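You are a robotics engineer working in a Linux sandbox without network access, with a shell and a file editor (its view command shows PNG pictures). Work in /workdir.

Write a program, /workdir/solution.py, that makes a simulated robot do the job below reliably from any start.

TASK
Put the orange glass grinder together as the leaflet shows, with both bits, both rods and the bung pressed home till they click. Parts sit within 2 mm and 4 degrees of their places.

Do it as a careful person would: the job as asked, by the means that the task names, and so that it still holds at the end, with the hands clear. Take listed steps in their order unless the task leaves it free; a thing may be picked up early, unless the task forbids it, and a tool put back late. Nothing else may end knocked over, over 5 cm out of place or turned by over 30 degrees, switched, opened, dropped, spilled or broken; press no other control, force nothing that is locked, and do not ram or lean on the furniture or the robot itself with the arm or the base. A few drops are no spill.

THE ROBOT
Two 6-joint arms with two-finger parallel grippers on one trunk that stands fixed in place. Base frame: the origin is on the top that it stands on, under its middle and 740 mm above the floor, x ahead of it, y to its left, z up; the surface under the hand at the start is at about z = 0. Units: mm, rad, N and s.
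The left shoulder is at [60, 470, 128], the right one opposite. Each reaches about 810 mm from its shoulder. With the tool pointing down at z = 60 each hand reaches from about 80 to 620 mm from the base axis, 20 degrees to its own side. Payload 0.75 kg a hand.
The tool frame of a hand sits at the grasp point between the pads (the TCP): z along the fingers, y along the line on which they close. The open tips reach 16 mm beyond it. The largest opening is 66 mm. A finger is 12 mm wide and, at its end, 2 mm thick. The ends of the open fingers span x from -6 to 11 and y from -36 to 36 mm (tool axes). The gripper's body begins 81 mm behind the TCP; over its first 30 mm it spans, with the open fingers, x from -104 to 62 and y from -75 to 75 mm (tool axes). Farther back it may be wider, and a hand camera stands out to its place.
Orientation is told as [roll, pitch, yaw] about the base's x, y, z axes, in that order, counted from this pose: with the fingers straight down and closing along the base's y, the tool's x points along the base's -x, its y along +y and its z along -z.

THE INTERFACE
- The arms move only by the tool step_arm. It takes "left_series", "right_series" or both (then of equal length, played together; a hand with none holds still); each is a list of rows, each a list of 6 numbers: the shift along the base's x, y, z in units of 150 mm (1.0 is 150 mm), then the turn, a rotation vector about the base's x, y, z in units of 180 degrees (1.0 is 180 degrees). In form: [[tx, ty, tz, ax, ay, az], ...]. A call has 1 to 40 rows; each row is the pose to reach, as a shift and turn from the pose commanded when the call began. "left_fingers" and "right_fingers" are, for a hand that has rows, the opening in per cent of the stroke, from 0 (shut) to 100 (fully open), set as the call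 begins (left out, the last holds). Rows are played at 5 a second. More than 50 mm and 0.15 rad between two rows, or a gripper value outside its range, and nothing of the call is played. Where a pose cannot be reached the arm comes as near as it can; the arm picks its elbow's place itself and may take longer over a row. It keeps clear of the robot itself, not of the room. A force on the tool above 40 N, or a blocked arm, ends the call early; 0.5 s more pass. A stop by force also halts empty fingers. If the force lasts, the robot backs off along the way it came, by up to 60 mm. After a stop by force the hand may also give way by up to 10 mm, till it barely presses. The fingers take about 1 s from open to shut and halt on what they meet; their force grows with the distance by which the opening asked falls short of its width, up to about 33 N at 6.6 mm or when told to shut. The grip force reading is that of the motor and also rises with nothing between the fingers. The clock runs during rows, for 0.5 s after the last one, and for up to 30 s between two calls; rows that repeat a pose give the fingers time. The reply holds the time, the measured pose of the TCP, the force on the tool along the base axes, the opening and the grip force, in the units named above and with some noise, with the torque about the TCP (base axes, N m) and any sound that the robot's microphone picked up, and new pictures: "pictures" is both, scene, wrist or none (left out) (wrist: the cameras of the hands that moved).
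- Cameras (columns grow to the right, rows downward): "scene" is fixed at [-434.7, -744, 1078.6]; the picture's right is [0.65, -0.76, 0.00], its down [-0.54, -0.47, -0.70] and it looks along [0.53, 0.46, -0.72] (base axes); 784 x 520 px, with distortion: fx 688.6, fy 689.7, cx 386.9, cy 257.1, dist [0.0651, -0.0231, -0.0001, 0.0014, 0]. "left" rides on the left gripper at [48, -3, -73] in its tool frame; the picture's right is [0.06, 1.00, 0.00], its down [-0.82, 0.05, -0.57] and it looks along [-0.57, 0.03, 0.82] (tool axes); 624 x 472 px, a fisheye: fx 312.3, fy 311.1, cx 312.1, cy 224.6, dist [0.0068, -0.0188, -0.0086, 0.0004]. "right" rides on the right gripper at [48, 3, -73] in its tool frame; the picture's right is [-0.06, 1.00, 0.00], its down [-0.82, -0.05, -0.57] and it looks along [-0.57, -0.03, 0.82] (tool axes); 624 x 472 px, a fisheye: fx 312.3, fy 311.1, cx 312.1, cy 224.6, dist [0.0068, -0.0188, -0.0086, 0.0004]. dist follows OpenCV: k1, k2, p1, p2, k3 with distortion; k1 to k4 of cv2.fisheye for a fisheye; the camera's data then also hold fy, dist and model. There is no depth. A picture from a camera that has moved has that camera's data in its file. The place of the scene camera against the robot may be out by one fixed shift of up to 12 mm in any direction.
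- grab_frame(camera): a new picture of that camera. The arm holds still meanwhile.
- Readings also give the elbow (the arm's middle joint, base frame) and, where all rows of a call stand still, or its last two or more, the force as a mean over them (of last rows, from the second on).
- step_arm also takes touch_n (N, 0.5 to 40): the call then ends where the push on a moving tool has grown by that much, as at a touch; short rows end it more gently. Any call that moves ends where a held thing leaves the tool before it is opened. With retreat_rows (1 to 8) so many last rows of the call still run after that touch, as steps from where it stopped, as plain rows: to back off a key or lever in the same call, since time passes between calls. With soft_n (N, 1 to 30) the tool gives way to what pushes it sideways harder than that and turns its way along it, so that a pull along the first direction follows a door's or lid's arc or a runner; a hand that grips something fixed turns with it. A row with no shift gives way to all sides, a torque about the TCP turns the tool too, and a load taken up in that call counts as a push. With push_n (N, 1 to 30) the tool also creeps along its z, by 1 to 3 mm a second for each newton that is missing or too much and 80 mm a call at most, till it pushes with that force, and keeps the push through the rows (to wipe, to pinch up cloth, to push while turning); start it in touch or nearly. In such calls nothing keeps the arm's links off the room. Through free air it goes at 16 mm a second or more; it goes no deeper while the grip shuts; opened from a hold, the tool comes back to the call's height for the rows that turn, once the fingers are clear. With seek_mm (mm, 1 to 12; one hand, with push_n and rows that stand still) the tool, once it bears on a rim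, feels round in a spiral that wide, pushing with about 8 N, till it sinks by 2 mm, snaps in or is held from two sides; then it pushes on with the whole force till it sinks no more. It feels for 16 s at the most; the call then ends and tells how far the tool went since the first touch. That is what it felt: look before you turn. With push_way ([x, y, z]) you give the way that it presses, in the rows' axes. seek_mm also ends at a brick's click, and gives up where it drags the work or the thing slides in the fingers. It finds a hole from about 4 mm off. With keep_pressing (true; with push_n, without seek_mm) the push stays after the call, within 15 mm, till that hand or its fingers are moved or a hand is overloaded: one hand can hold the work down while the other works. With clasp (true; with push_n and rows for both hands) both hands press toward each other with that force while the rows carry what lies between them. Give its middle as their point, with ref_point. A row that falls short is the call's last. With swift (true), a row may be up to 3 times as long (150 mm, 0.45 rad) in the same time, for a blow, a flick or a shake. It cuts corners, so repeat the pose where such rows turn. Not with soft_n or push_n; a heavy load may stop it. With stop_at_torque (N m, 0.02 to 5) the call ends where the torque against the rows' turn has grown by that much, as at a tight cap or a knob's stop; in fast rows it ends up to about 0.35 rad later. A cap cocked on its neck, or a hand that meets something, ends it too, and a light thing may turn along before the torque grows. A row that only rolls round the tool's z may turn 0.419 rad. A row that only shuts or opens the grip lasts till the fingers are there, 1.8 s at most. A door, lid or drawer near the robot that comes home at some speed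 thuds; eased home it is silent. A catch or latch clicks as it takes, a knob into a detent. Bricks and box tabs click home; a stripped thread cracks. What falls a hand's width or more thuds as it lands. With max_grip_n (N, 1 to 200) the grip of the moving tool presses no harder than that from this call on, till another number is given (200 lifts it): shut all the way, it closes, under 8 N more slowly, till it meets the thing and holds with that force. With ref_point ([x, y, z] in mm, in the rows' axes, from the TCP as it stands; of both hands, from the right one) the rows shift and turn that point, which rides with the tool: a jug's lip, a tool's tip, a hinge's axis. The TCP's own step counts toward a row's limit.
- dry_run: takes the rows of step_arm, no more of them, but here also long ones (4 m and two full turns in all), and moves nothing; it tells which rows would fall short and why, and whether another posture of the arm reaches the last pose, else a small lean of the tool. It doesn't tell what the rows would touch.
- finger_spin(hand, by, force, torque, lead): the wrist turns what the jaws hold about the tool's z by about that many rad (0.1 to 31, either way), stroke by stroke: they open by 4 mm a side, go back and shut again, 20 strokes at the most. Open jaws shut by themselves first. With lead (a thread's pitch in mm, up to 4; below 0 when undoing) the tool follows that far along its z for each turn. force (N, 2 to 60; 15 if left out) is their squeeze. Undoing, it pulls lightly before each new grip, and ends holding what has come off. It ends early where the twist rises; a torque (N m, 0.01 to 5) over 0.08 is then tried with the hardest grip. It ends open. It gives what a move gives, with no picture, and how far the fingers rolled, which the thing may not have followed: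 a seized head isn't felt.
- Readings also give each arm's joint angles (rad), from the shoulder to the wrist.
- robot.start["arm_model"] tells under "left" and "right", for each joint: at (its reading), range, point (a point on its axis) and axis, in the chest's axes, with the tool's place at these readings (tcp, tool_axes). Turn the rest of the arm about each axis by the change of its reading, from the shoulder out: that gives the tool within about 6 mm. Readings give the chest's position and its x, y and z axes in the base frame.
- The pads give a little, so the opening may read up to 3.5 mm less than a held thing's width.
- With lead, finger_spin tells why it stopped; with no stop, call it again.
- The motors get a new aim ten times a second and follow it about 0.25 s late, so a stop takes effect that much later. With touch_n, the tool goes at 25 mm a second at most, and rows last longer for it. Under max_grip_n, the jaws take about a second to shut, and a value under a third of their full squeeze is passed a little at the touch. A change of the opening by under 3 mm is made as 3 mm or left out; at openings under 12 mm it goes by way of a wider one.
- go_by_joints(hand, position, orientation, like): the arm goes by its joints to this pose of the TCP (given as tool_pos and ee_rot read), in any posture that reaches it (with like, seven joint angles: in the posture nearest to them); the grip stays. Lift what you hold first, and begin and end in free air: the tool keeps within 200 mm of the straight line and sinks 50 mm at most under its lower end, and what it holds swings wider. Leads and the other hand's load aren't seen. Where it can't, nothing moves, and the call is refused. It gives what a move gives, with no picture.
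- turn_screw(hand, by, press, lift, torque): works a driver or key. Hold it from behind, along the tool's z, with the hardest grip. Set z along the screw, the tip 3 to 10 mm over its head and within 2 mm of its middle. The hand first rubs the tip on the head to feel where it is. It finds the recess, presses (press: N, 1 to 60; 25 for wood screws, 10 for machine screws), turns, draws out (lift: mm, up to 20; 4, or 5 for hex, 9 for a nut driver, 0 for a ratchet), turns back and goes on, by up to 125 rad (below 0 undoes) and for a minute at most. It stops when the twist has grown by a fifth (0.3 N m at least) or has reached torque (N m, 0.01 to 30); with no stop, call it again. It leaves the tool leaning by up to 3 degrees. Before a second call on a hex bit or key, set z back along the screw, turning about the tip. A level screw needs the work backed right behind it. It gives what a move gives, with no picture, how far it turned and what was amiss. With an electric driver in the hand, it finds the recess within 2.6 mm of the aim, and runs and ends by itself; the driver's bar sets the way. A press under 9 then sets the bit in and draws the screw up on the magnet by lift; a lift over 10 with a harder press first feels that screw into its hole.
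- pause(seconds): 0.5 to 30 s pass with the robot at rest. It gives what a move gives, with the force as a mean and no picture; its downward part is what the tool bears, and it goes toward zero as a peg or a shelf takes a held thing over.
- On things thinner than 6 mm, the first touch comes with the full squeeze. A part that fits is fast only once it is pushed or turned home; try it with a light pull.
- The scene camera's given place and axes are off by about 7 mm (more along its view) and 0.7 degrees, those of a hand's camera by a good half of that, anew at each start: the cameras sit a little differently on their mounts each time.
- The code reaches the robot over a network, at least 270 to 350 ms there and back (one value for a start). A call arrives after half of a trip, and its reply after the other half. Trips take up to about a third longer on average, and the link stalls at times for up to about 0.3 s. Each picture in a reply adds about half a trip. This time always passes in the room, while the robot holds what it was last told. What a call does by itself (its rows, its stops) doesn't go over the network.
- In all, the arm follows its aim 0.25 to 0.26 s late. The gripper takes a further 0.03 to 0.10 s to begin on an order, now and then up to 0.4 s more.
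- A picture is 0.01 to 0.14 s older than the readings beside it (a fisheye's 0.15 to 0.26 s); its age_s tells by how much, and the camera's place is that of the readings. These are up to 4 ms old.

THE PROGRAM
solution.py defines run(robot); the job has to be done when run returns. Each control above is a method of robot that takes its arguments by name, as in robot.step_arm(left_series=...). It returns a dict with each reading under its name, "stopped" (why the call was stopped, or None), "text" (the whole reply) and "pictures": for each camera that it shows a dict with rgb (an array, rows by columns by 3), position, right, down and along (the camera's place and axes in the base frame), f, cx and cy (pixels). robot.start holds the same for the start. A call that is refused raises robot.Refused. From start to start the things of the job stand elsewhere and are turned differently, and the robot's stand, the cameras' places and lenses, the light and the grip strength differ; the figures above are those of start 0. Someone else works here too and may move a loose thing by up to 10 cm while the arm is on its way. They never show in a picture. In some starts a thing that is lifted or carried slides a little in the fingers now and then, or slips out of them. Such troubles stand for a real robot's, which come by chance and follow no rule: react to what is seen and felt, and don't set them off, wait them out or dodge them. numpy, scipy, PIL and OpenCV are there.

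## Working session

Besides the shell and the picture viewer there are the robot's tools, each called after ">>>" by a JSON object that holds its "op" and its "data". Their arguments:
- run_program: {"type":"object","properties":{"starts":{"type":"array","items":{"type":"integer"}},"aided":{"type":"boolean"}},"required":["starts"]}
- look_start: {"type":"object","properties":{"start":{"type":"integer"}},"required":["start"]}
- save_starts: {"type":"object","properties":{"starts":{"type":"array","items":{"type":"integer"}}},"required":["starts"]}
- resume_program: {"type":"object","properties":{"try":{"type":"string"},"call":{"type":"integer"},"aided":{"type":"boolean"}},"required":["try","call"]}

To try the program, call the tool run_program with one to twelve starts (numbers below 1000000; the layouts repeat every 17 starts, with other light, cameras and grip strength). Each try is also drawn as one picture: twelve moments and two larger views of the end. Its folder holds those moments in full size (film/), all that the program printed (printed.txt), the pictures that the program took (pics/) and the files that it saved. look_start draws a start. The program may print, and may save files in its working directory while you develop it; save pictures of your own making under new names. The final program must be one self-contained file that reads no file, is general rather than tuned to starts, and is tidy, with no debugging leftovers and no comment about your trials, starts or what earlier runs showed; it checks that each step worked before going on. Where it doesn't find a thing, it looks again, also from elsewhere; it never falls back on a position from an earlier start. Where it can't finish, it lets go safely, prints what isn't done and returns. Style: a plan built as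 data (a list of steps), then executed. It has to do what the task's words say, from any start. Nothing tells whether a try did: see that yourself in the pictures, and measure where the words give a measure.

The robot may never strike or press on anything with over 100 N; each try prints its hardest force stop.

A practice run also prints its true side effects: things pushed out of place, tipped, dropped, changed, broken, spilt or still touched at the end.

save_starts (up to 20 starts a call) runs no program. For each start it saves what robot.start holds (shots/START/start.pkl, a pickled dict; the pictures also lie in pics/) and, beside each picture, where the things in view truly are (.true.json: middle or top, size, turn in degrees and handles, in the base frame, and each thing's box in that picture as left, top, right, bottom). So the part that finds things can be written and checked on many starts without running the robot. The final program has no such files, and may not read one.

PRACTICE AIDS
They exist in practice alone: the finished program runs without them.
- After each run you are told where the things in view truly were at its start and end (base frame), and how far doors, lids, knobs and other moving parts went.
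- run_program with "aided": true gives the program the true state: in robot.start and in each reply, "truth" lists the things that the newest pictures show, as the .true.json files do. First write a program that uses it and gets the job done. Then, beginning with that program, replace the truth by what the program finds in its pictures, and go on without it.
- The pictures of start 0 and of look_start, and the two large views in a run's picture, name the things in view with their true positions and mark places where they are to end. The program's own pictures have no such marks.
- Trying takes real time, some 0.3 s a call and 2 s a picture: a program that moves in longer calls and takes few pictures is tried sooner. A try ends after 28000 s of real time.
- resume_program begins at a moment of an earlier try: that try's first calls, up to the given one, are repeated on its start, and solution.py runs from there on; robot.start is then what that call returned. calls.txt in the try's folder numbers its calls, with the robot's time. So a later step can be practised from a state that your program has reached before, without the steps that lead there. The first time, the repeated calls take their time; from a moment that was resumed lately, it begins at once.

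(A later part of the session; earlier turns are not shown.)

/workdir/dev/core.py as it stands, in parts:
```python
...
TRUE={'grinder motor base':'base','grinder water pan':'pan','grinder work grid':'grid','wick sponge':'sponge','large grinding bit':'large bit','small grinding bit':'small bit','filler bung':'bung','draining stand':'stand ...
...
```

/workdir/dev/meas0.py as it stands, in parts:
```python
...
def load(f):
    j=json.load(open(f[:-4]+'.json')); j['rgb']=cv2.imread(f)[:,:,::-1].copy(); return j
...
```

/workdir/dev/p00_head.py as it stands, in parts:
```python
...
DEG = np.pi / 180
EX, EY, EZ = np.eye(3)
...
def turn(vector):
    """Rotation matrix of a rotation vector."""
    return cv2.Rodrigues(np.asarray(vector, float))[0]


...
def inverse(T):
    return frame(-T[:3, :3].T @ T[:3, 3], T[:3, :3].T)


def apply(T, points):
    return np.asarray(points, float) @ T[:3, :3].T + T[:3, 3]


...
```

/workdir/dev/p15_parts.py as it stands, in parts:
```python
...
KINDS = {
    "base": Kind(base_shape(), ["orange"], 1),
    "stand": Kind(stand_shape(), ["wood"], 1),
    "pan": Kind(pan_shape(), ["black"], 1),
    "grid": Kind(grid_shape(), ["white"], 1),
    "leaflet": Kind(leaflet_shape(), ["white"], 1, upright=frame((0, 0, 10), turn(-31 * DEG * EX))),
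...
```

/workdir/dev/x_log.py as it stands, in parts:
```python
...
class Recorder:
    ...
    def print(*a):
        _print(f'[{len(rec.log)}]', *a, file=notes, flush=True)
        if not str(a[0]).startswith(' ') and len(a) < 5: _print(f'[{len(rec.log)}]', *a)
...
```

```bash
cd /workdir/runs && cat 019_start2/notes.txt | cut -c1-120; echo; sed -n 1,110p 019_start6/notes.txt | cut -c1-120
```

```text
[17] pan left -0.11 tilt -7 at [ 0. 66. 14.] False
[23]    close left [33.71  0.82 -0.69  0.18]
[32]    grasp [0.4  0.49 0.18]
[43]    close pan [9.29 0.77 0.26 0.27]
[52]    rim 52.5 [0.22 2.15 0.48]
[65]    rim 21.5 [0.29 2.85 1.22]
[77]    rim 6 [0.39 1.58 1.76]
[86]    felt [ 1.5 -1.2  2.7] [ 2.  -8.  10.7] seen [ 1.  -0.3  0.5] 
[89]    after True [ 0.7  -0.17  0.6 ]
[92] grid right -0.02 tilt 0 at [61.  0. 14.] False
[94] grid: lost sight of it on the way down
[98] grid right 0.29 tilt 0 at [61.  0. 14.] False
[104]    close right [24.5  0.2 -0.2  0.2]
[112]    grasp [ 0.16 -0.44  0.49]
[123]    close grid [11.47  0.32  0.16  0.41]
[128]    rim 33.5 [0.34 3.   0.25]
[143]    rim 6.3 [0.44 2.42 0.27]
[153]    felt [1.1 1.2 1.1] [ 1.9  1.6 21.6] seen [1.  0.  0.4] 
[156]    after True [1.   0.24 0.44]
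[159] bung left 0.04 tilt -15 at [ 0.  0. 16.] False
[165]    close left [11.92  0.42 -0.2   4.95]
[169]    close left [12.52  0.89  1.64  0.54]
[184]    grasp [ 1.64 -2.03  1.07]
[194]    close bung [14.61  0.27  0.97  0.09]
[205]    rim 7 [ 0.85 -0.    0.16]
[212]    felt [2.2 3.2 0.6] [-1.1 -1.4 13.6] seen [0.3 3.3 0.5] 
[212]    press 15
[214]    felt [ 1.4 -0.7  1.9] [ 0.3  4.6 17.5] seen [ 1.2 -0.7  1.8] CLICK
[219] sponge right -0.23 tilt 0 at [ 0.  0. 36.] False
[225]    close right [20.03  0.47  1.76  0.37]
[235]    grasp [ 0.34 -0.97  0.46]
[245]    close sponge [13.7   0.63  2.01  0.44]
[260]    rim 22 [0.94 2.35 1.03]
[277]    felt [ 2.6 -5.3  3.6] [ 4.7  4.7 18.6] seen [1.2 0.6 2.6] 
[280]    after True [1.28 0.27 1.63]
[282] large bit right -0.13 tilt -15 at [ 0.  0. 13.] False
[288]    close right [23.95  0.52  0.53  1.38]
[297]    grasp [ 0.37 -1.33  3.54]
[307]    close large bit [13.26  0.69  1.07  0.41]
[311]       only ['stand', 'grid', 'large bit']
[312]    rim 30.5 [0.37 2.5  0.41]
[325]    felt [0.6 0.8 1.6] [ 0.2 -1.2 24.4] seen [0.4 0.9 1.7] CLICK
[329] small bit right -0.03 tilt -7 at [ 0.  0. 10.] False
[335]    close right [19.11  1.05  1.24  1.12]
[344]    grasp [ 0.37 -0.72  6.76]
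[354]    close small bit [19.61  2.02  1.23  0.2 ]
[358]       only ['stand', 'grid', 'small bit']
[363]    rim 8.2 [0.32 1.53 0.18]
[375]    felt [ 0.5 -2.9  1.4] [-0.3 -0.6 25.1] seen [ 0.5 -2.8  1.4] CLICK
[380] first rod left -0.26 tilt -22 at [ 0.  0. 33.] False
[386]    close left [25.76  0.51  0.06  0.27]
[395]    grasp [ 0.49 -0.79  0.26]
[405]    close first rod [23.52  0.25  1.9   0.37]
[413]    rim 14 [0.33 1.76 0.71]
[419]    felt [ 0.6 14.1  1.3] [  5.3 -11.6   2. ] seen [ 0.3 13.6  1.3] 
[420]    seek 15 it sank and bears again, or is held from
[421]    felt [2.4 0.6 4.3] [-3.5  9.2 -6.7] seen [2.4 0.5 4.3] CLICK
[425] second rod left -0.25 tilt -15 at [ 0.  0. 33.] False
[431]    close left [25.63  0.2   0.87  0.38]
[439]    grasp [0.21 0.19 0.3 ]
[449]    close second rod [23.4   0.92  1.92  0.3 ]
[461]    rim 14 [ 0.86 -0.18  0.33]
[471]    felt [2.8 1.5 1.4] [-0.6  2.  17. ] seen [1.  2.9 3.5] 
[471]    press 15
[474]    felt [0.5 1.7 2.6] [-6.  14.2 11.5] seen [1.  2.3 4.7] 
[474]    press 22
[476]    felt [0.6 1.1 2.6] [-4.   8.6 26.2] seen [1.1 1.1 2.7] CLICK
[480] shield left -0.03 tilt -22 at [ 0.  0. 93.] False
[486]    close left [34.    1.76  0.63  0.51]
[494]    grasp [ 0.56 -0.43  0.54]
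[499]       only ['grid', 'shield']
[504]    close shield [12.35  1.83  0.41  0.48]
[514]    rim 51 [0.13 3.09 0.29]
[530]    felt [1.3 2.4 1.5] [  5.9 -14.6   6.9] seen [1.2 2.2 1.4] 
[533]    after True [0.97 2.11 2.89]
[535]    after True [0.24 0.88 0.47]
[536] the grinder is put together

[19] pan left 0.27 tilt -15 at [ 0. 66. 14.] False
[25]    close left [34.56  1.01  0.57  0.29]
[35]    grasp [ 0.5  -0.22  0.34]
[37] pan: stopped in row 17 (left hand): the held thing left the tool; the commanded pose is now the measured one
[41] pan right 1.24 tilt -30 at [  0. -66.  14.] False
[44] pan right 0.95 tilt -30 at [  0. -66.  14.] False
[50]    close right [35.89  1.83  0.74  0.43]
[63]    grasp [ 0.55 -2.89  0.18]
[74]    close pan [11.27  0.46  0.96  0.37]
[85]    rim 52.5 [ 0.61 -0.14  0.26]
[97]    rim 21.5 [0.43 1.67 0.19]
[108]    rim 6 [0.17 1.43 0.23]
[117]    felt [0.8 0.7 0.5] [ 2.9 -0.6 21.8] seen [0.5 0.5 0.4] 
[120]    after True [ 1.06 -0.05  0.87]
[123] grid right -0.04 tilt 0 at [61.  0. 14.] False
[127] grid: lost sight of it on the way down
[131] grid right 0.29 tilt 0 at [61.  0. 14.] False
[137]    close right [24.18  0.73  0.41  0.17]
[145]    grasp [0.33 0.76 0.32]
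[156]    close grid [13.44  0.25  0.44  1.08]
[162]    rim 33.5 [0.37 2.41 2.05]
[173]    rim 6.3 [0.41 2.83 0.38]
[180]    felt [0.9 3.3 1.1] [ 2.7  3.2 20.3] seen [0.8 1.3 7.2] 
[183]    after True [1.14 2.4  7.  ]
[185]    after True [2.48 2.4  1.54]
[187]    after True [2.71 2.59 2.21]
[187] grid: it doesn't sit right
[189] grid right 0.34 tilt 0 at [-61.   0.  14.] False
[195]    close right [27.93  1.34  0.37  0.42]
[203]    grasp [0.58 0.63 0.26]
[214]    close grid [13.29  0.91  0.4   0.1 ]
[226]    rim 33.5 [ 0.58 -0.57  3.82]
[244]    rim 6.3 [3.04 1.88 3.58]
[249]    felt [3.4 7.4 4. ] [-15.9   6.2  20.8] seen [ 2.9 10.6  1.7] 
[249]    stir 4
[252]    felt [ 3.4 11.   2.3] [0.3 1.3 5.5] seen [1.2 9.3 1.3] 
[252]    stir 6
[255]    felt [1.6 9.1 2.2] [-0.3 -1.9 10.5] seen [1.2 9.4 1.1] 
[255]    stir 9
[258]       only ['grid']
[258]    felt [1.6 9.3 1.9] [-0.8 -0.5  5.6] seen [1.1 9.2 1.1] 
[258] grid: it didn't go in
[269]    close grid [ 9.42  2.85 -2.45  1.24]
[283]    rim 33.5 [0.61 1.53 0.97]
[299]    rim 6.3 [0.14 1.72 0.98]
[311]       only []
[311]    felt [ 1.4 -3.3  1.7] [-0.7 -0.2 27.5] seen [ 1.5 -2.9  1.7] 
[314]    after True [3.27 8.4  8.92]
[316]    after True [4.44 7.66 4.66]
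[318]    after True [4.55 8.36 5.03]
[318] grid: it doesn't sit right
[320] grid right 1.09 tilt 0 at [61.  0. 14.] False
[326]    close right [24.83  1.37  0.99  0.16]
[335]    grasp [ 0.3  -0.76  0.19]
[346]    close grid [11.08  2.87  0.08  1.16]
[358]    rim 33.5 [ 1.51 -0.3   1.97]
[374]    rim 6.3 [0.87 0.3  4.53]
[382]       only ['grid']
[382]    felt [0.8 3.5 4.1] [ 3.   0.5 23.1] seen [1.3 4.1 4.8] 
[382]    stir 4
[385]    felt [1.6 3.5 4.7] [ 0.1  1.7 12.3] seen [3.8 2.6 4.6] 
[385]    stir 6
[388]       only ['grid']
[388]    felt [5.2 1.5 4.6] [ 4.1  5.2 15.6] seen [5.3 1.7 3.9] 
[388] grid: it went askew
[399]    close grid [10.89  2.99  2.55  1.93]
[403]    close grid [6.71 1.76 3.57 0.39]
[411]    rim 33.5 [0.23 2.16 2.11]
[430]    rim 6.3 [0.29 1.38 3.57]
[440]       only ['grid']
[440]    felt [ 2.2 -0.6  4.8] [ 2.5  2.2 21. ] seen [1.2 4.  1.2] 
[440]    stir 4
[443]       only ['grid']
[443]    felt [2.9 3.  0.4] [ 3.2  3.6 11.2] seen [2.9 0.6 2.1] 
[446]    after True [2.92 0.87 2.1 ]
[448]    after True [3.44 3.83 2.96]
[450]    after True [2.87 5.92 6.56]
[450] grid: it doesn't sit right
[452] grid right 1.84 tilt 7 at [61.  0. 14.] False
[458]    close right [24.55  0.46  1.08  0.22]
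[466]    grasp [0.47 0.57 0.26]
[477]    close grid [13.11  0.24  0.12  0.18]
[484]    rim 33.5 [0.32 0.71 1.23]
[497]    rim 6.3 [0.43 2.38 1.14]
[506]       only ['grid']
[506]    felt [1.2 2.  1.8] [-0.1 -2.5 23.4] seen [0.5 5.5 1.4] 
[506]    stir 4
[509]    felt [1.6 4.5 0.7] [ 2.   0.7 12.1] seen [2.4 1.8 1.7] 
[512]    after True [1.91 2.48 0.5 ]
[514]    after True [0.74 3.53 0.82]
[516]    after True [1.34 3.44 0.73]
[516] grid: it doesn't sit right
[519] grid left 1.23 tilt -15 at [-61.   0.  14.] False
[525]    close left [28.61  0.58  3.45  0.76]
[539]    grasp [ 0.59 -0.95  0.93]
[550]    close grid [13.53  0.62  0.2   2.48]
[554]    close grid [11.88  0.45  4.23  0.81]
[564]    rim 33.5 [ 0.27 -0.35  0.95]
[579]       only ['grid']
[588]    rim 6.3 [ 0.42 -0.69  1.54]
[593]       only ['grid']
[593]    felt [1.3 5.  2. ] [  2.6 -11.3   2.6] seen [1.3 4.9 2. ] 
[593]    stir 4
[596]       only ['grid']
[596]    felt [2.8 2.1 3.1] [-0.5 -0.2  1.4] seen [1.4 2.2 0.8] 
[599]    after True [0.86 3.39 0.47]
[601]    after True [0.93 0.55 2.36]
[604] bung right 0.0 tilt 0 at [ 0.  0. 14.] False
[610]    close right [12.98  2.   -1.63  1.98]
[614]    close right [15.19  0.33  0.53  0.76]
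```

```bash
cd /workdir/dev && export OMP_NUM_THREADS=1 && cat sv.py sc.py && cat > lk.py <<'E'
"""lk.py RUN FIRST LAST : looks with their fits, and the belief against the truth"""
from core import *
import sys
L=pickle.load(open(f'/workdir/runs/{sys.argv[1]}/log.pkl','rb')); a,b=int(sys.argv[2]),int(sys.argv[3])
for v in L['views']:
    if a<=v['call']<=b:
        r=L['log'][v['call']-1][2]; tr={TRUE.get(t['name'],t['name']):t for t in r.get('truth',[])}
        s=' '.join(f"{n['name']}{'' if n['ok'] else '!'} {n['score']:.2f}/{n['support']:.0f}/{n['surprise']:.0f}" for n in v['notes'])
        print(v['call'],v['hand'][0],s)
        if v['notes'] and len(sys.argv)>4:
            W=v['notes'][-1]['where']
            for n in sys.argv[4:]:
                if n in tr and 'base' in tr:
                    T=inverse(W['base'])@W[n]; t,bs=tr[n],tr['base']
                    d=turn(-EZ*bs['yaw']*DEG)@(np.array(t['centre'])-bs['centre'])+KINDS['base'].middle
                    print('      ',n,'believed',apply(T,KINDS[n].middle).round(1),(Rotation.from_matrix(T[:3,:3]).as_rotvec()/DEG).round(1),'true',d.round(1),t.get('tilt'),t['yaw']-bs['yaw'])
E
python3 lk.py 019_start6 120 187 grid
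```

```text
"""sv.py RUN FIRST LAST [scale] : contact sheet of the looks between two call numbers"""
from core import *
import sys
L=pickle.load(open(f'/workdir/runs/{sys.argv[1]}/log.pkl','rb')); a,b=int(sys.argv[2]),int(sys.argv[3]); sc=float(sys.argv[4]) if len(sys.argv)>4 else 1
ims=[]
for v in L['views']:
    if a<=v['call']<=b:
        im=cv2.imdecode(L['log'][v['call']-1][2]['pictures'][v['hand']]['rgb'],1)[:,:,::-1]
        im=cv2.resize(cv2.convertScaleAbs(im,alpha=1.4),None,fx=sc,fy=sc,interpolation=cv2.INTER_CUBIC if sc>1 else cv2.INTER_AREA)
        for n in v['notes']:
            if n['px'] is not None:
                for p,m in zip(n['px'],n['merit']):
                    q=(p+.5)*sc-.5; cv2.circle(im,(int(q[0]*8),int(q[1]*8)),int(5+2*sc),((0,255,0) if n['ok'] else (0,255,255)) if m>.3 else (255,0,255),-1,cv2.LINE_AA,3)
        cv2.putText(im,str(v['call']),(5,22),0,.7,(255,255,255),2)
        if len(sys.argv)>5: im=im[:int(330*sc),int(112*sc):int(512*sc)]; cv2.putText(im,str(v['call']),(5,22),0,.7,(255,255,255),2)
        ims.append(im)
        print(v['call'],v['hand'][0],*[f"{n['name']}{'' if n['ok'] else '!!'} {n['score']:.2f} {n['agreement']:.2f} s{n['support']:.0f} x{n['surprise']:.0f} |" for n in v['notes']])
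cv2.imwrite('/workdir/tmp/a.png',grid_(ims,max(1,min(len(ims),int(1950/ims[0].shape[1])))))
"""sc.py RUN FIRST LAST : the calls"""
from core import *
import sys
L=pickle.load(open(f'/workdir/runs/{sys.argv[1]}/log.pkl','rb')); a,b=int(sys.argv[2]),int(sys.argv[3])
for i,(n,k,r) in enumerate(L['log'],1):
    if a<=i<=b:
        if n=='grab_frame': print(i,'pic',k['camera']); continue
        if n=='go_by_joints': print(i,n,r[k['hand']+'_tool_pos']); continue
        h='left' if 'left_series' in k else 'right'; s=np.array(k[h+'_series'])
        extra=[x for x in r['text'].split('\n') if not x.startswith(('clock','left_','right_','chest') ) and 'joints allow' not in x and not x.startswith(('zzz',))]
        print(i,h[0],len(s),(s[-1,:3]*150).round(1),{x:(round(y,1) if isinstance(y,float) else y) for x,y in k.items() if 'series' not in x and y is not None},'->',np.array(r[h+'_tool_pos']),'F',np.array(r[h+'_force']),'w',r[h+'_grip_width'],r[h+'_finger_force'],' '.join(extra)[:260])
120 r base 0.73/82/1 pan 0.72/278/1
       grid believed [ 103.1 -301.2   10.9] [   0.1    0.1 -122.3] true [ 103.  -300.9   13.8] 0 -122.0
123 r grid 0.88/515/1 grid 0.88/515/0
       grid believed [ 103.1 -301.1   11. ] [  -0.     0.1 -122.4] true [ 103.  -300.9   13.8] 0 -122.0
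125 r grid 0.85/446/0
       grid believed [ 103.1 -301.2   10.9] [  -0.     0.1 -122.3] true [ 103.  -300.9   13.8] 0 -122.0
127 r 
129 r grid 0.84/398/1
       grid believed [  78.8 -373.9   11. ] [  -0.     0.1 -123.2] true [  79.5 -373.7   13.8] 0 -123.0
131 r grid 0.87/451/1 grid 0.87/451/0
       grid believed [  78.9 -373.6   10.9] [  -0.1    0.1 -123.2] true [  79.5 -373.7   13.8] 0 -123.0
133 r grid 0.84/430/0
       grid believed [  79.1 -373.6   11. ] [  -0.1    0.1 -123.1] true [  79.5 -373.7   13.8] 0 -123.0
135 r grid 0.84/402/1
       grid believed [  79.  -373.6   11. ] [  -0.1    0.1 -123.2] true [  79.5 -373.7   13.8] 0 -123.0
137 r grid 0.86/366/0
       grid believed [  79.1 -373.6   11. ] [  -0.1    0.1 -123.1] true [  79.5 -373.7   13.8] 0 -123.0
144 r grid 0.85/319/0
       grid believed [  79.  -373.6   11. ] [  -0.1    0.1 -123.2] true [  79.5 -373.7   13.8] 0 -123.0
148 r grid 0.81/290/1
       grid believed [  76.3 -371.6   75.2] [  -1.1    0.3 -123. ] true [  77.2 -371.    77.8] 1 -123.0
150 r stand 0.65/33/1 pan 0.77/182/10 grid 0.79/289/1
       grid believed [-62.5 -21.1 207.3] [-0.5  0.5  0.9] true [-63.1 -21.7 209.8] 1 1.0
152 r pan 0.57/31/4 grid 0.79/289/1
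       grid believed [ -1.3 -13.9 169.8] [-0.2  0.7  0.6] true [ -1.4 -15.2 171.8] 1 0.0
154 r pan! 0.34/8/-1 pan 0.45/10/4 grid 0.80/293/0
       grid believed [  1.2 -12.6 161.4] [0.1 0.2 0.6] true [  1.5 -13.9 163.8] 0 0.0
156 r stand 0.71/34/3 pan 0.62/23/1 grid 0.80/292/0
       grid believed [  0.1 -13.  147.9] [-0.4 -0.1  1.3] true [ -0.4 -15.1 146.8] 0 1.0
159 r stand 0.74/37/4 pan 0.57/21/13 grid 0.79/292/0
       grid believed [ -0.  -13.2 140.2] [-0.3 -0.2  1.1] true [ -0.5 -14.1 141.8] 0 1.0
172 r stand 0.74/34/1 pan 0.65/41/12 grid 0.84/306/0
       grid believed [ -0.1 -12.2 112.4] [-0.5 -0.   0.8] true [ -0.5 -14.1 113.8] 0 1.0
180 r stand 0.74/34/0 pan 0.64/76/12 grid! 0.84/304/149 grid 0.84/306/3
       grid believed [ -0.  -11.7 105.8] [3.1 0.1 0.7] true [ -0.6 -13.1 107.8] 3 1.0
183 r stand 0.73/79/1 pan 0.53/89/6 grid 0.89/426/0
       grid believed [  0.1 -11.9 106.1] [3.1 0.2 0.8] true [ -0.6 -13.1 107.8] 3 1.0
185 r base 0.58/129/2 stand 0.82/75/1 pan 0.59/135/9 grid 0.86/475/17
       grid believed [ -0.  -12.9 106.7] [3.1 0.2 0.6] true [ -0.6 -13.1 107.8] 3 1.0
187 r pan 0.60/132/14 grid 0.83/396/0
       grid believed [  0.1 -12.5 106.9] [ 3.3 -0.1  0.6] true [ -0.6 -13.1 107.8] 3 1.0
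```

```bash
cd /workdir/dev && export OMP_NUM_THREADS=1 && python3 sv.py 019_start6 150 172 1.04 >/dev/null; python3 lk.py 019_start6 108 187 pan | grep -v "^1"
```

```text
       pan believed [ -0.4 -14.9  85.1] [0.2 0.3 0.1] true [ -0.4 -15.1  86.8] 0 0.0
       pan believed [ -0.7 -14.3  84.6] [-0.2  0.5  0.7] true [ -0.4 -15.1  86.8] 0 0.0
       pan believed [ -0.7 -14.3  84.6] [-0.2  0.5  0.7] true [ -0.4 -15.1  86.8] 0 0.0
       pan believed [ -0.7 -14.3  84.6] [-0.2  0.5  0.7] true [ -0.4 -15.1  86.8] 0 0.0
       pan believed [ -0.7 -14.3  84.6] [-0.2  0.5  0.7] true [ -0.4 -15.1  86.8] 0 0.0
       pan believed [ -0.7 -14.3  84.6] [-0.2  0.5  0.7] true [ -0.4 -15.1  86.8] 0 0.0
       pan believed [ -0.7 -14.3  84.6] [-0.2  0.5  0.7] true [ -0.4 -15.1  86.8] 0 0.0
       pan believed [ -0.7 -14.3  84.6] [-0.2  0.5  0.7] true [ -0.4 -15.1  86.8] 0 0.0
       pan believed [ -0.7 -14.3  84.6] [-0.2  0.5  0.7] true [ -0.4 -15.1  86.8] 0 0.0
       pan believed [ -0.7 -14.3  84.6] [-0.2  0.5  0.7] true [ -0.4 -15.1  86.8] 0 0.0
       pan believed [ -0.7 -14.3  84.6] [-0.2  0.5  0.7] true [ -0.4 -15.1  86.8] 0 0.0
       pan believed [ -0.7 -14.4  84.7] [-0.   0.5  0.6] true [ -0.4 -15.1  86.8] 0 0.0
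       pan believed [ -0.7 -14.4  84.6] [-0.   0.5  0.6] true [ -0.4 -15.1  86.8] 0 0.0
       pan believed [ -0.8 -12.8  85.9] [ 0.  -0.2  1.5] true [ -0.4 -15.1  86.8] 0 0.0
       pan believed [  0.1 -13.3  85.4] [-0.6  0.9  1. ] true [ -0.4 -15.1  86.8] 0 0.0
       pan believed [ -0.3 -12.7  84.4] [-1.1  1.6  1. ] true [ -0.4 -15.1  86.8] 0 0.0
       pan believed [ -0.2 -12.4  84.1] [-0.5  0.3  0.9] true [ -0.4 -15.1  86.8] 0 0.0
       pan believed [ -0.  -12.   86.9] [-2.3 -4.7  0.4] true [ -0.4 -15.1  86.8] 0 0.0
       pan believed [ -0.2 -12.   86.1] [-1.8 -4.7 -0.1] true [ -0.4 -15.1  86.8] 0 0.0
       pan believed [ -0.3 -14.5  86.6] [ 1.8 -0.5  0.7] true [ -0.4 -15.1  86.8] 0 0.0
       pan believed [ -0.4 -14.3  86.7] [ 1.1 -0.3  0.5] true [ -0.4 -15.1  86.8] 0 0.0
```

View /workdir/tmp/a.png

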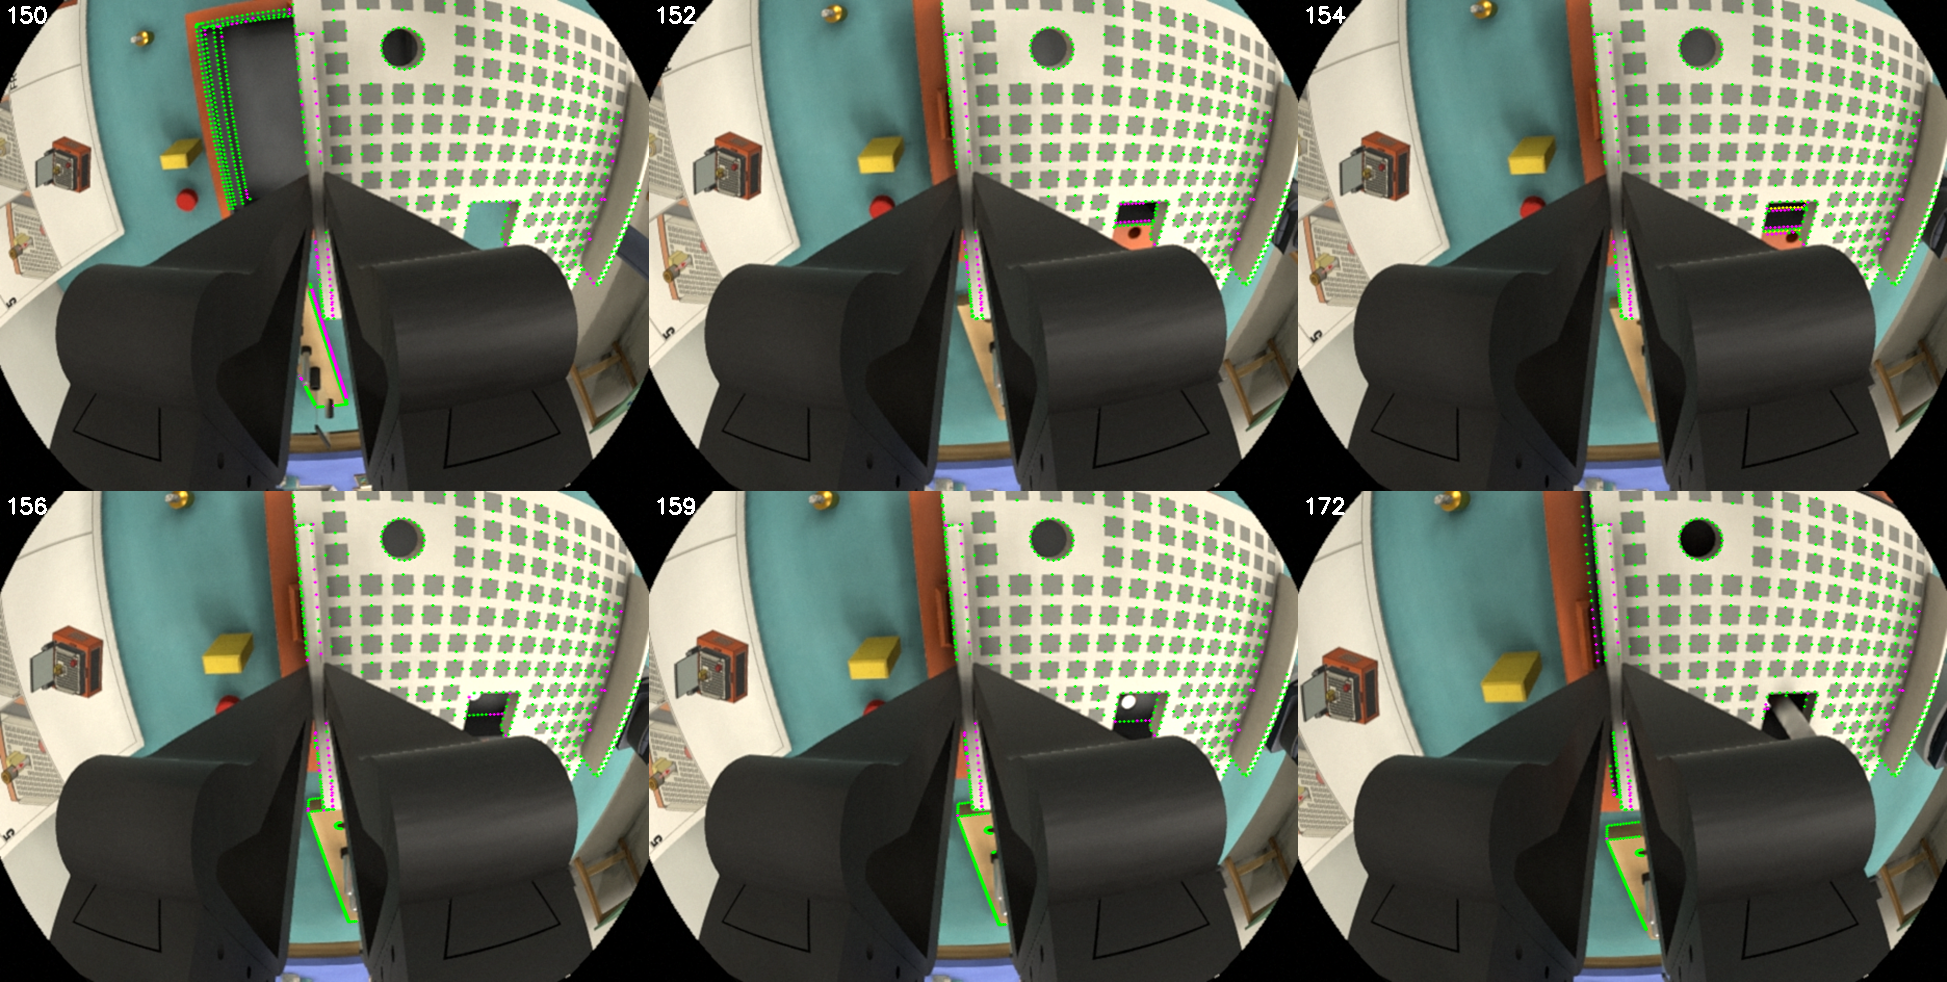

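```bash
cd /workdir/dev && export OMP_NUM_THREADS=1 && cat > st.py <<'E'
"""st.py RUN FIRST LAST : compact steps: commanded dz, real dz, Fz"""
from core import *
import sys
L=pickle.load(open(f'/workdir/runs/{sys.argv[1]}/log.pkl','rb'))
for a,b in zip(sys.argv[2::2],sys.argv[3::2]):
    z={}; out=[]
    for i,(n,k,r) in enumerate(L['log'],1):
        if n!='grab_frame':
            h=k.get('hand') or ('left' if 'left_series' in k else 'right')
            if int(a)<=i<=int(b):
                dz=k[h+'_series'][-1][2]*150 if n=='step_arm' else np.nan
                out.append(f"{dz:.1f}/{r[h+'_tool_pos'][2]-z[h]:.1f}/F{r[h+'_force'][2]:.0f}")
            z[h]=r[h+'_tool_pos'][2]
    print(a,' '.join(out))
E
python3 st.py 019_start2 66 86 140 153 200 212 258 277 310 325 360 375 410 419 458 471 510 530; python3 st.py 019_start6 100 117 168 180
```

```text
66 -2.5/-1.1/F-2 -2.5/-1.9/F1 -2.5/-1.5/F1 -1.3/-1.8/F1 -2.5/-0.4/F2 -2.5/-1.8/F2 -2.5/-0.8/F1 -2.5/-3.6/F0 -2.4/-0.7/F1 -1.9/-0.2/F-0 -1.8/-2.7/F1 -2.5/-2.0/F2 -2.4/-2.5/F2 -2.7/-1.9/F4 -2.5/-0.7/F5 -2.5/-0.9/F4 -2.5/-0.5/F11 -2.5/0.1/F11 nan/0.0/F1
140 0.0/-0.4/F2 -0.0/-0.3/F2 -0.0/0.1/F1 -2.5/-0.3/F3 -2.5/-1.5/F3 -2.5/-2.3/F3 -1.6/-2.2/F4 -2.6/-1.7/F10 -2.5/-0.1/F16 -2.5/0.0/F20 -2.5/-0.2/F22 nan/0.2/F2
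200 0.1/-2.3/F4 -0.1/-0.3/F-0 0.1/0.0/F-1 0.1/0.0/F1 0.1/0.0/F1 0.0/-0.3/F2 -2.5/0.2/F4 -2.8/-2.2/F10 -3.2/-1.0/F10 -3.0/-0.8/F8 -2.8/0.0/F14 nan/0.0/F-1
258 -0.0/0.1/F-4 0.0/0.2/F0 0.0/0.0/F-2 -2.5/-2.6/F2 -2.5/-0.7/F-0 -2.1/-1.2/F2 -7.0/-3.1/F2 -6.2/-5.7/F3 -4.8/-3.8/F3 -3.8/-3.3/F4 -3.0/-1.6/F4 -2.6/-1.5/F3 -2.5/-0.8/F8 -2.5/-0.7/F11 -2.5/-1.1/F12 -2.5/-2.3/F9 -2.5/-1.5/F15 -2.5/0.0/F19 nan/0.1/F-1
310 -1.4/-1.4/F4 -2.5/-2.5/F4 -2.5/-2.1/F3 -2.5/-2.9/F4 -7.0/-6.1/F3 -7.0/-6.3/F7 -5.9/-4.6/F8 -4.7/-2.8/F10 -4.0/-1.3/F16 -3.7/-2.8/F13 -3.0/-2.9/F13 -2.5/-0.4/F22 -2.5/-0.1/F23 -2.5/0.0/F24 nan/0.1/F-1
360 0.0/-0.3/F2 0.0/-0.1/F3 0.0/-0.1/F3 0.0/-0.1/F3 -2.5/-0.7/F6 -2.5/-1.1/F8 -2.5/-0.5/F13 -2.2/-1.9/F14 -3.4/-2.5/F10 -2.8/-1.9/F18 -2.5/-0.2/F19 -2.5/-1.2/F20 -2.5/-1.5/F19 -2.5/-1.2/F22 -2.5/-0.1/F25 nan/0.1/F-2
410 -2.7/-6.0/F1 0.2/-0.6/F-2 0.2/0.7/F-0 -2.5/-0.1/F0 -2.7/-0.1/F1 -2.7/-1.0/F4 -2.6/-0.5/F2 nan/-0.2/F3
458 -0.2/-1.1/F4 0.1/-0.2/F3 0.1/-0.1/F3 0.2/-0.1/F-1 -2.4/-0.8/F0 -1.9/-2.2/F3 -4.7/-3.9/F4 -3.7/-3.2/F4 -2.9/-1.1/F8 -2.7/-0.3/F14 -2.6/-0.3/F16 -2.5/-0.6/F17 nan/0.3/F-2
510 0.1/0.0/F6 0.1/0.2/F2 0.1/0.4/F1 0.1/-0.2/F6 -0.2/1.2/F-6 -2.5/-1.0/F5 -2.5/-4.1/F4 -1.0/-0.4/F5 -7.0/-8.9/F5 -7.0/-5.8/F4 -7.0/-7.1/F4 -7.0/-6.5/F4 -7.0/-6.0/F3 -5.6/-5.9/F4 -4.1/-3.0/F3 -3.3/-3.1/F4 -2.6/0.1/F5 -2.6/0.0/F5 -2.6/0.0/F7 nan/0.1/F-3
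100 -2.5/-2.1/F4 -2.5/-3.8/F4 -1.4/-1.8/F4 -2.3/-1.8/F2 -0.1/-0.4/F3 -0.0/-0.6/F2 -0.0/-0.3/F0 -0.0/-0.1/F1 -2.6/-0.4/F2 -2.4/-2.8/F2 -1.4/-0.8/F2 -2.9/-2.4/F3 -2.5/-0.8/F12 -2.5/0.0/F14 -2.5/-0.1/F22 nan/0.1/F1
168 -2.5/-3.3/F4 -2.5/-2.7/F3 -2.5/-1.4/F4 -1.9/-3.3/F2 -1.8/-1.5/F3 -2.5/-2.3/F6 -2.5/-2.9/F8 -2.9/0.0/F16 -2.9/-0.1/F19 -2.8/0.0/F20 nan/0.3/F-4
```

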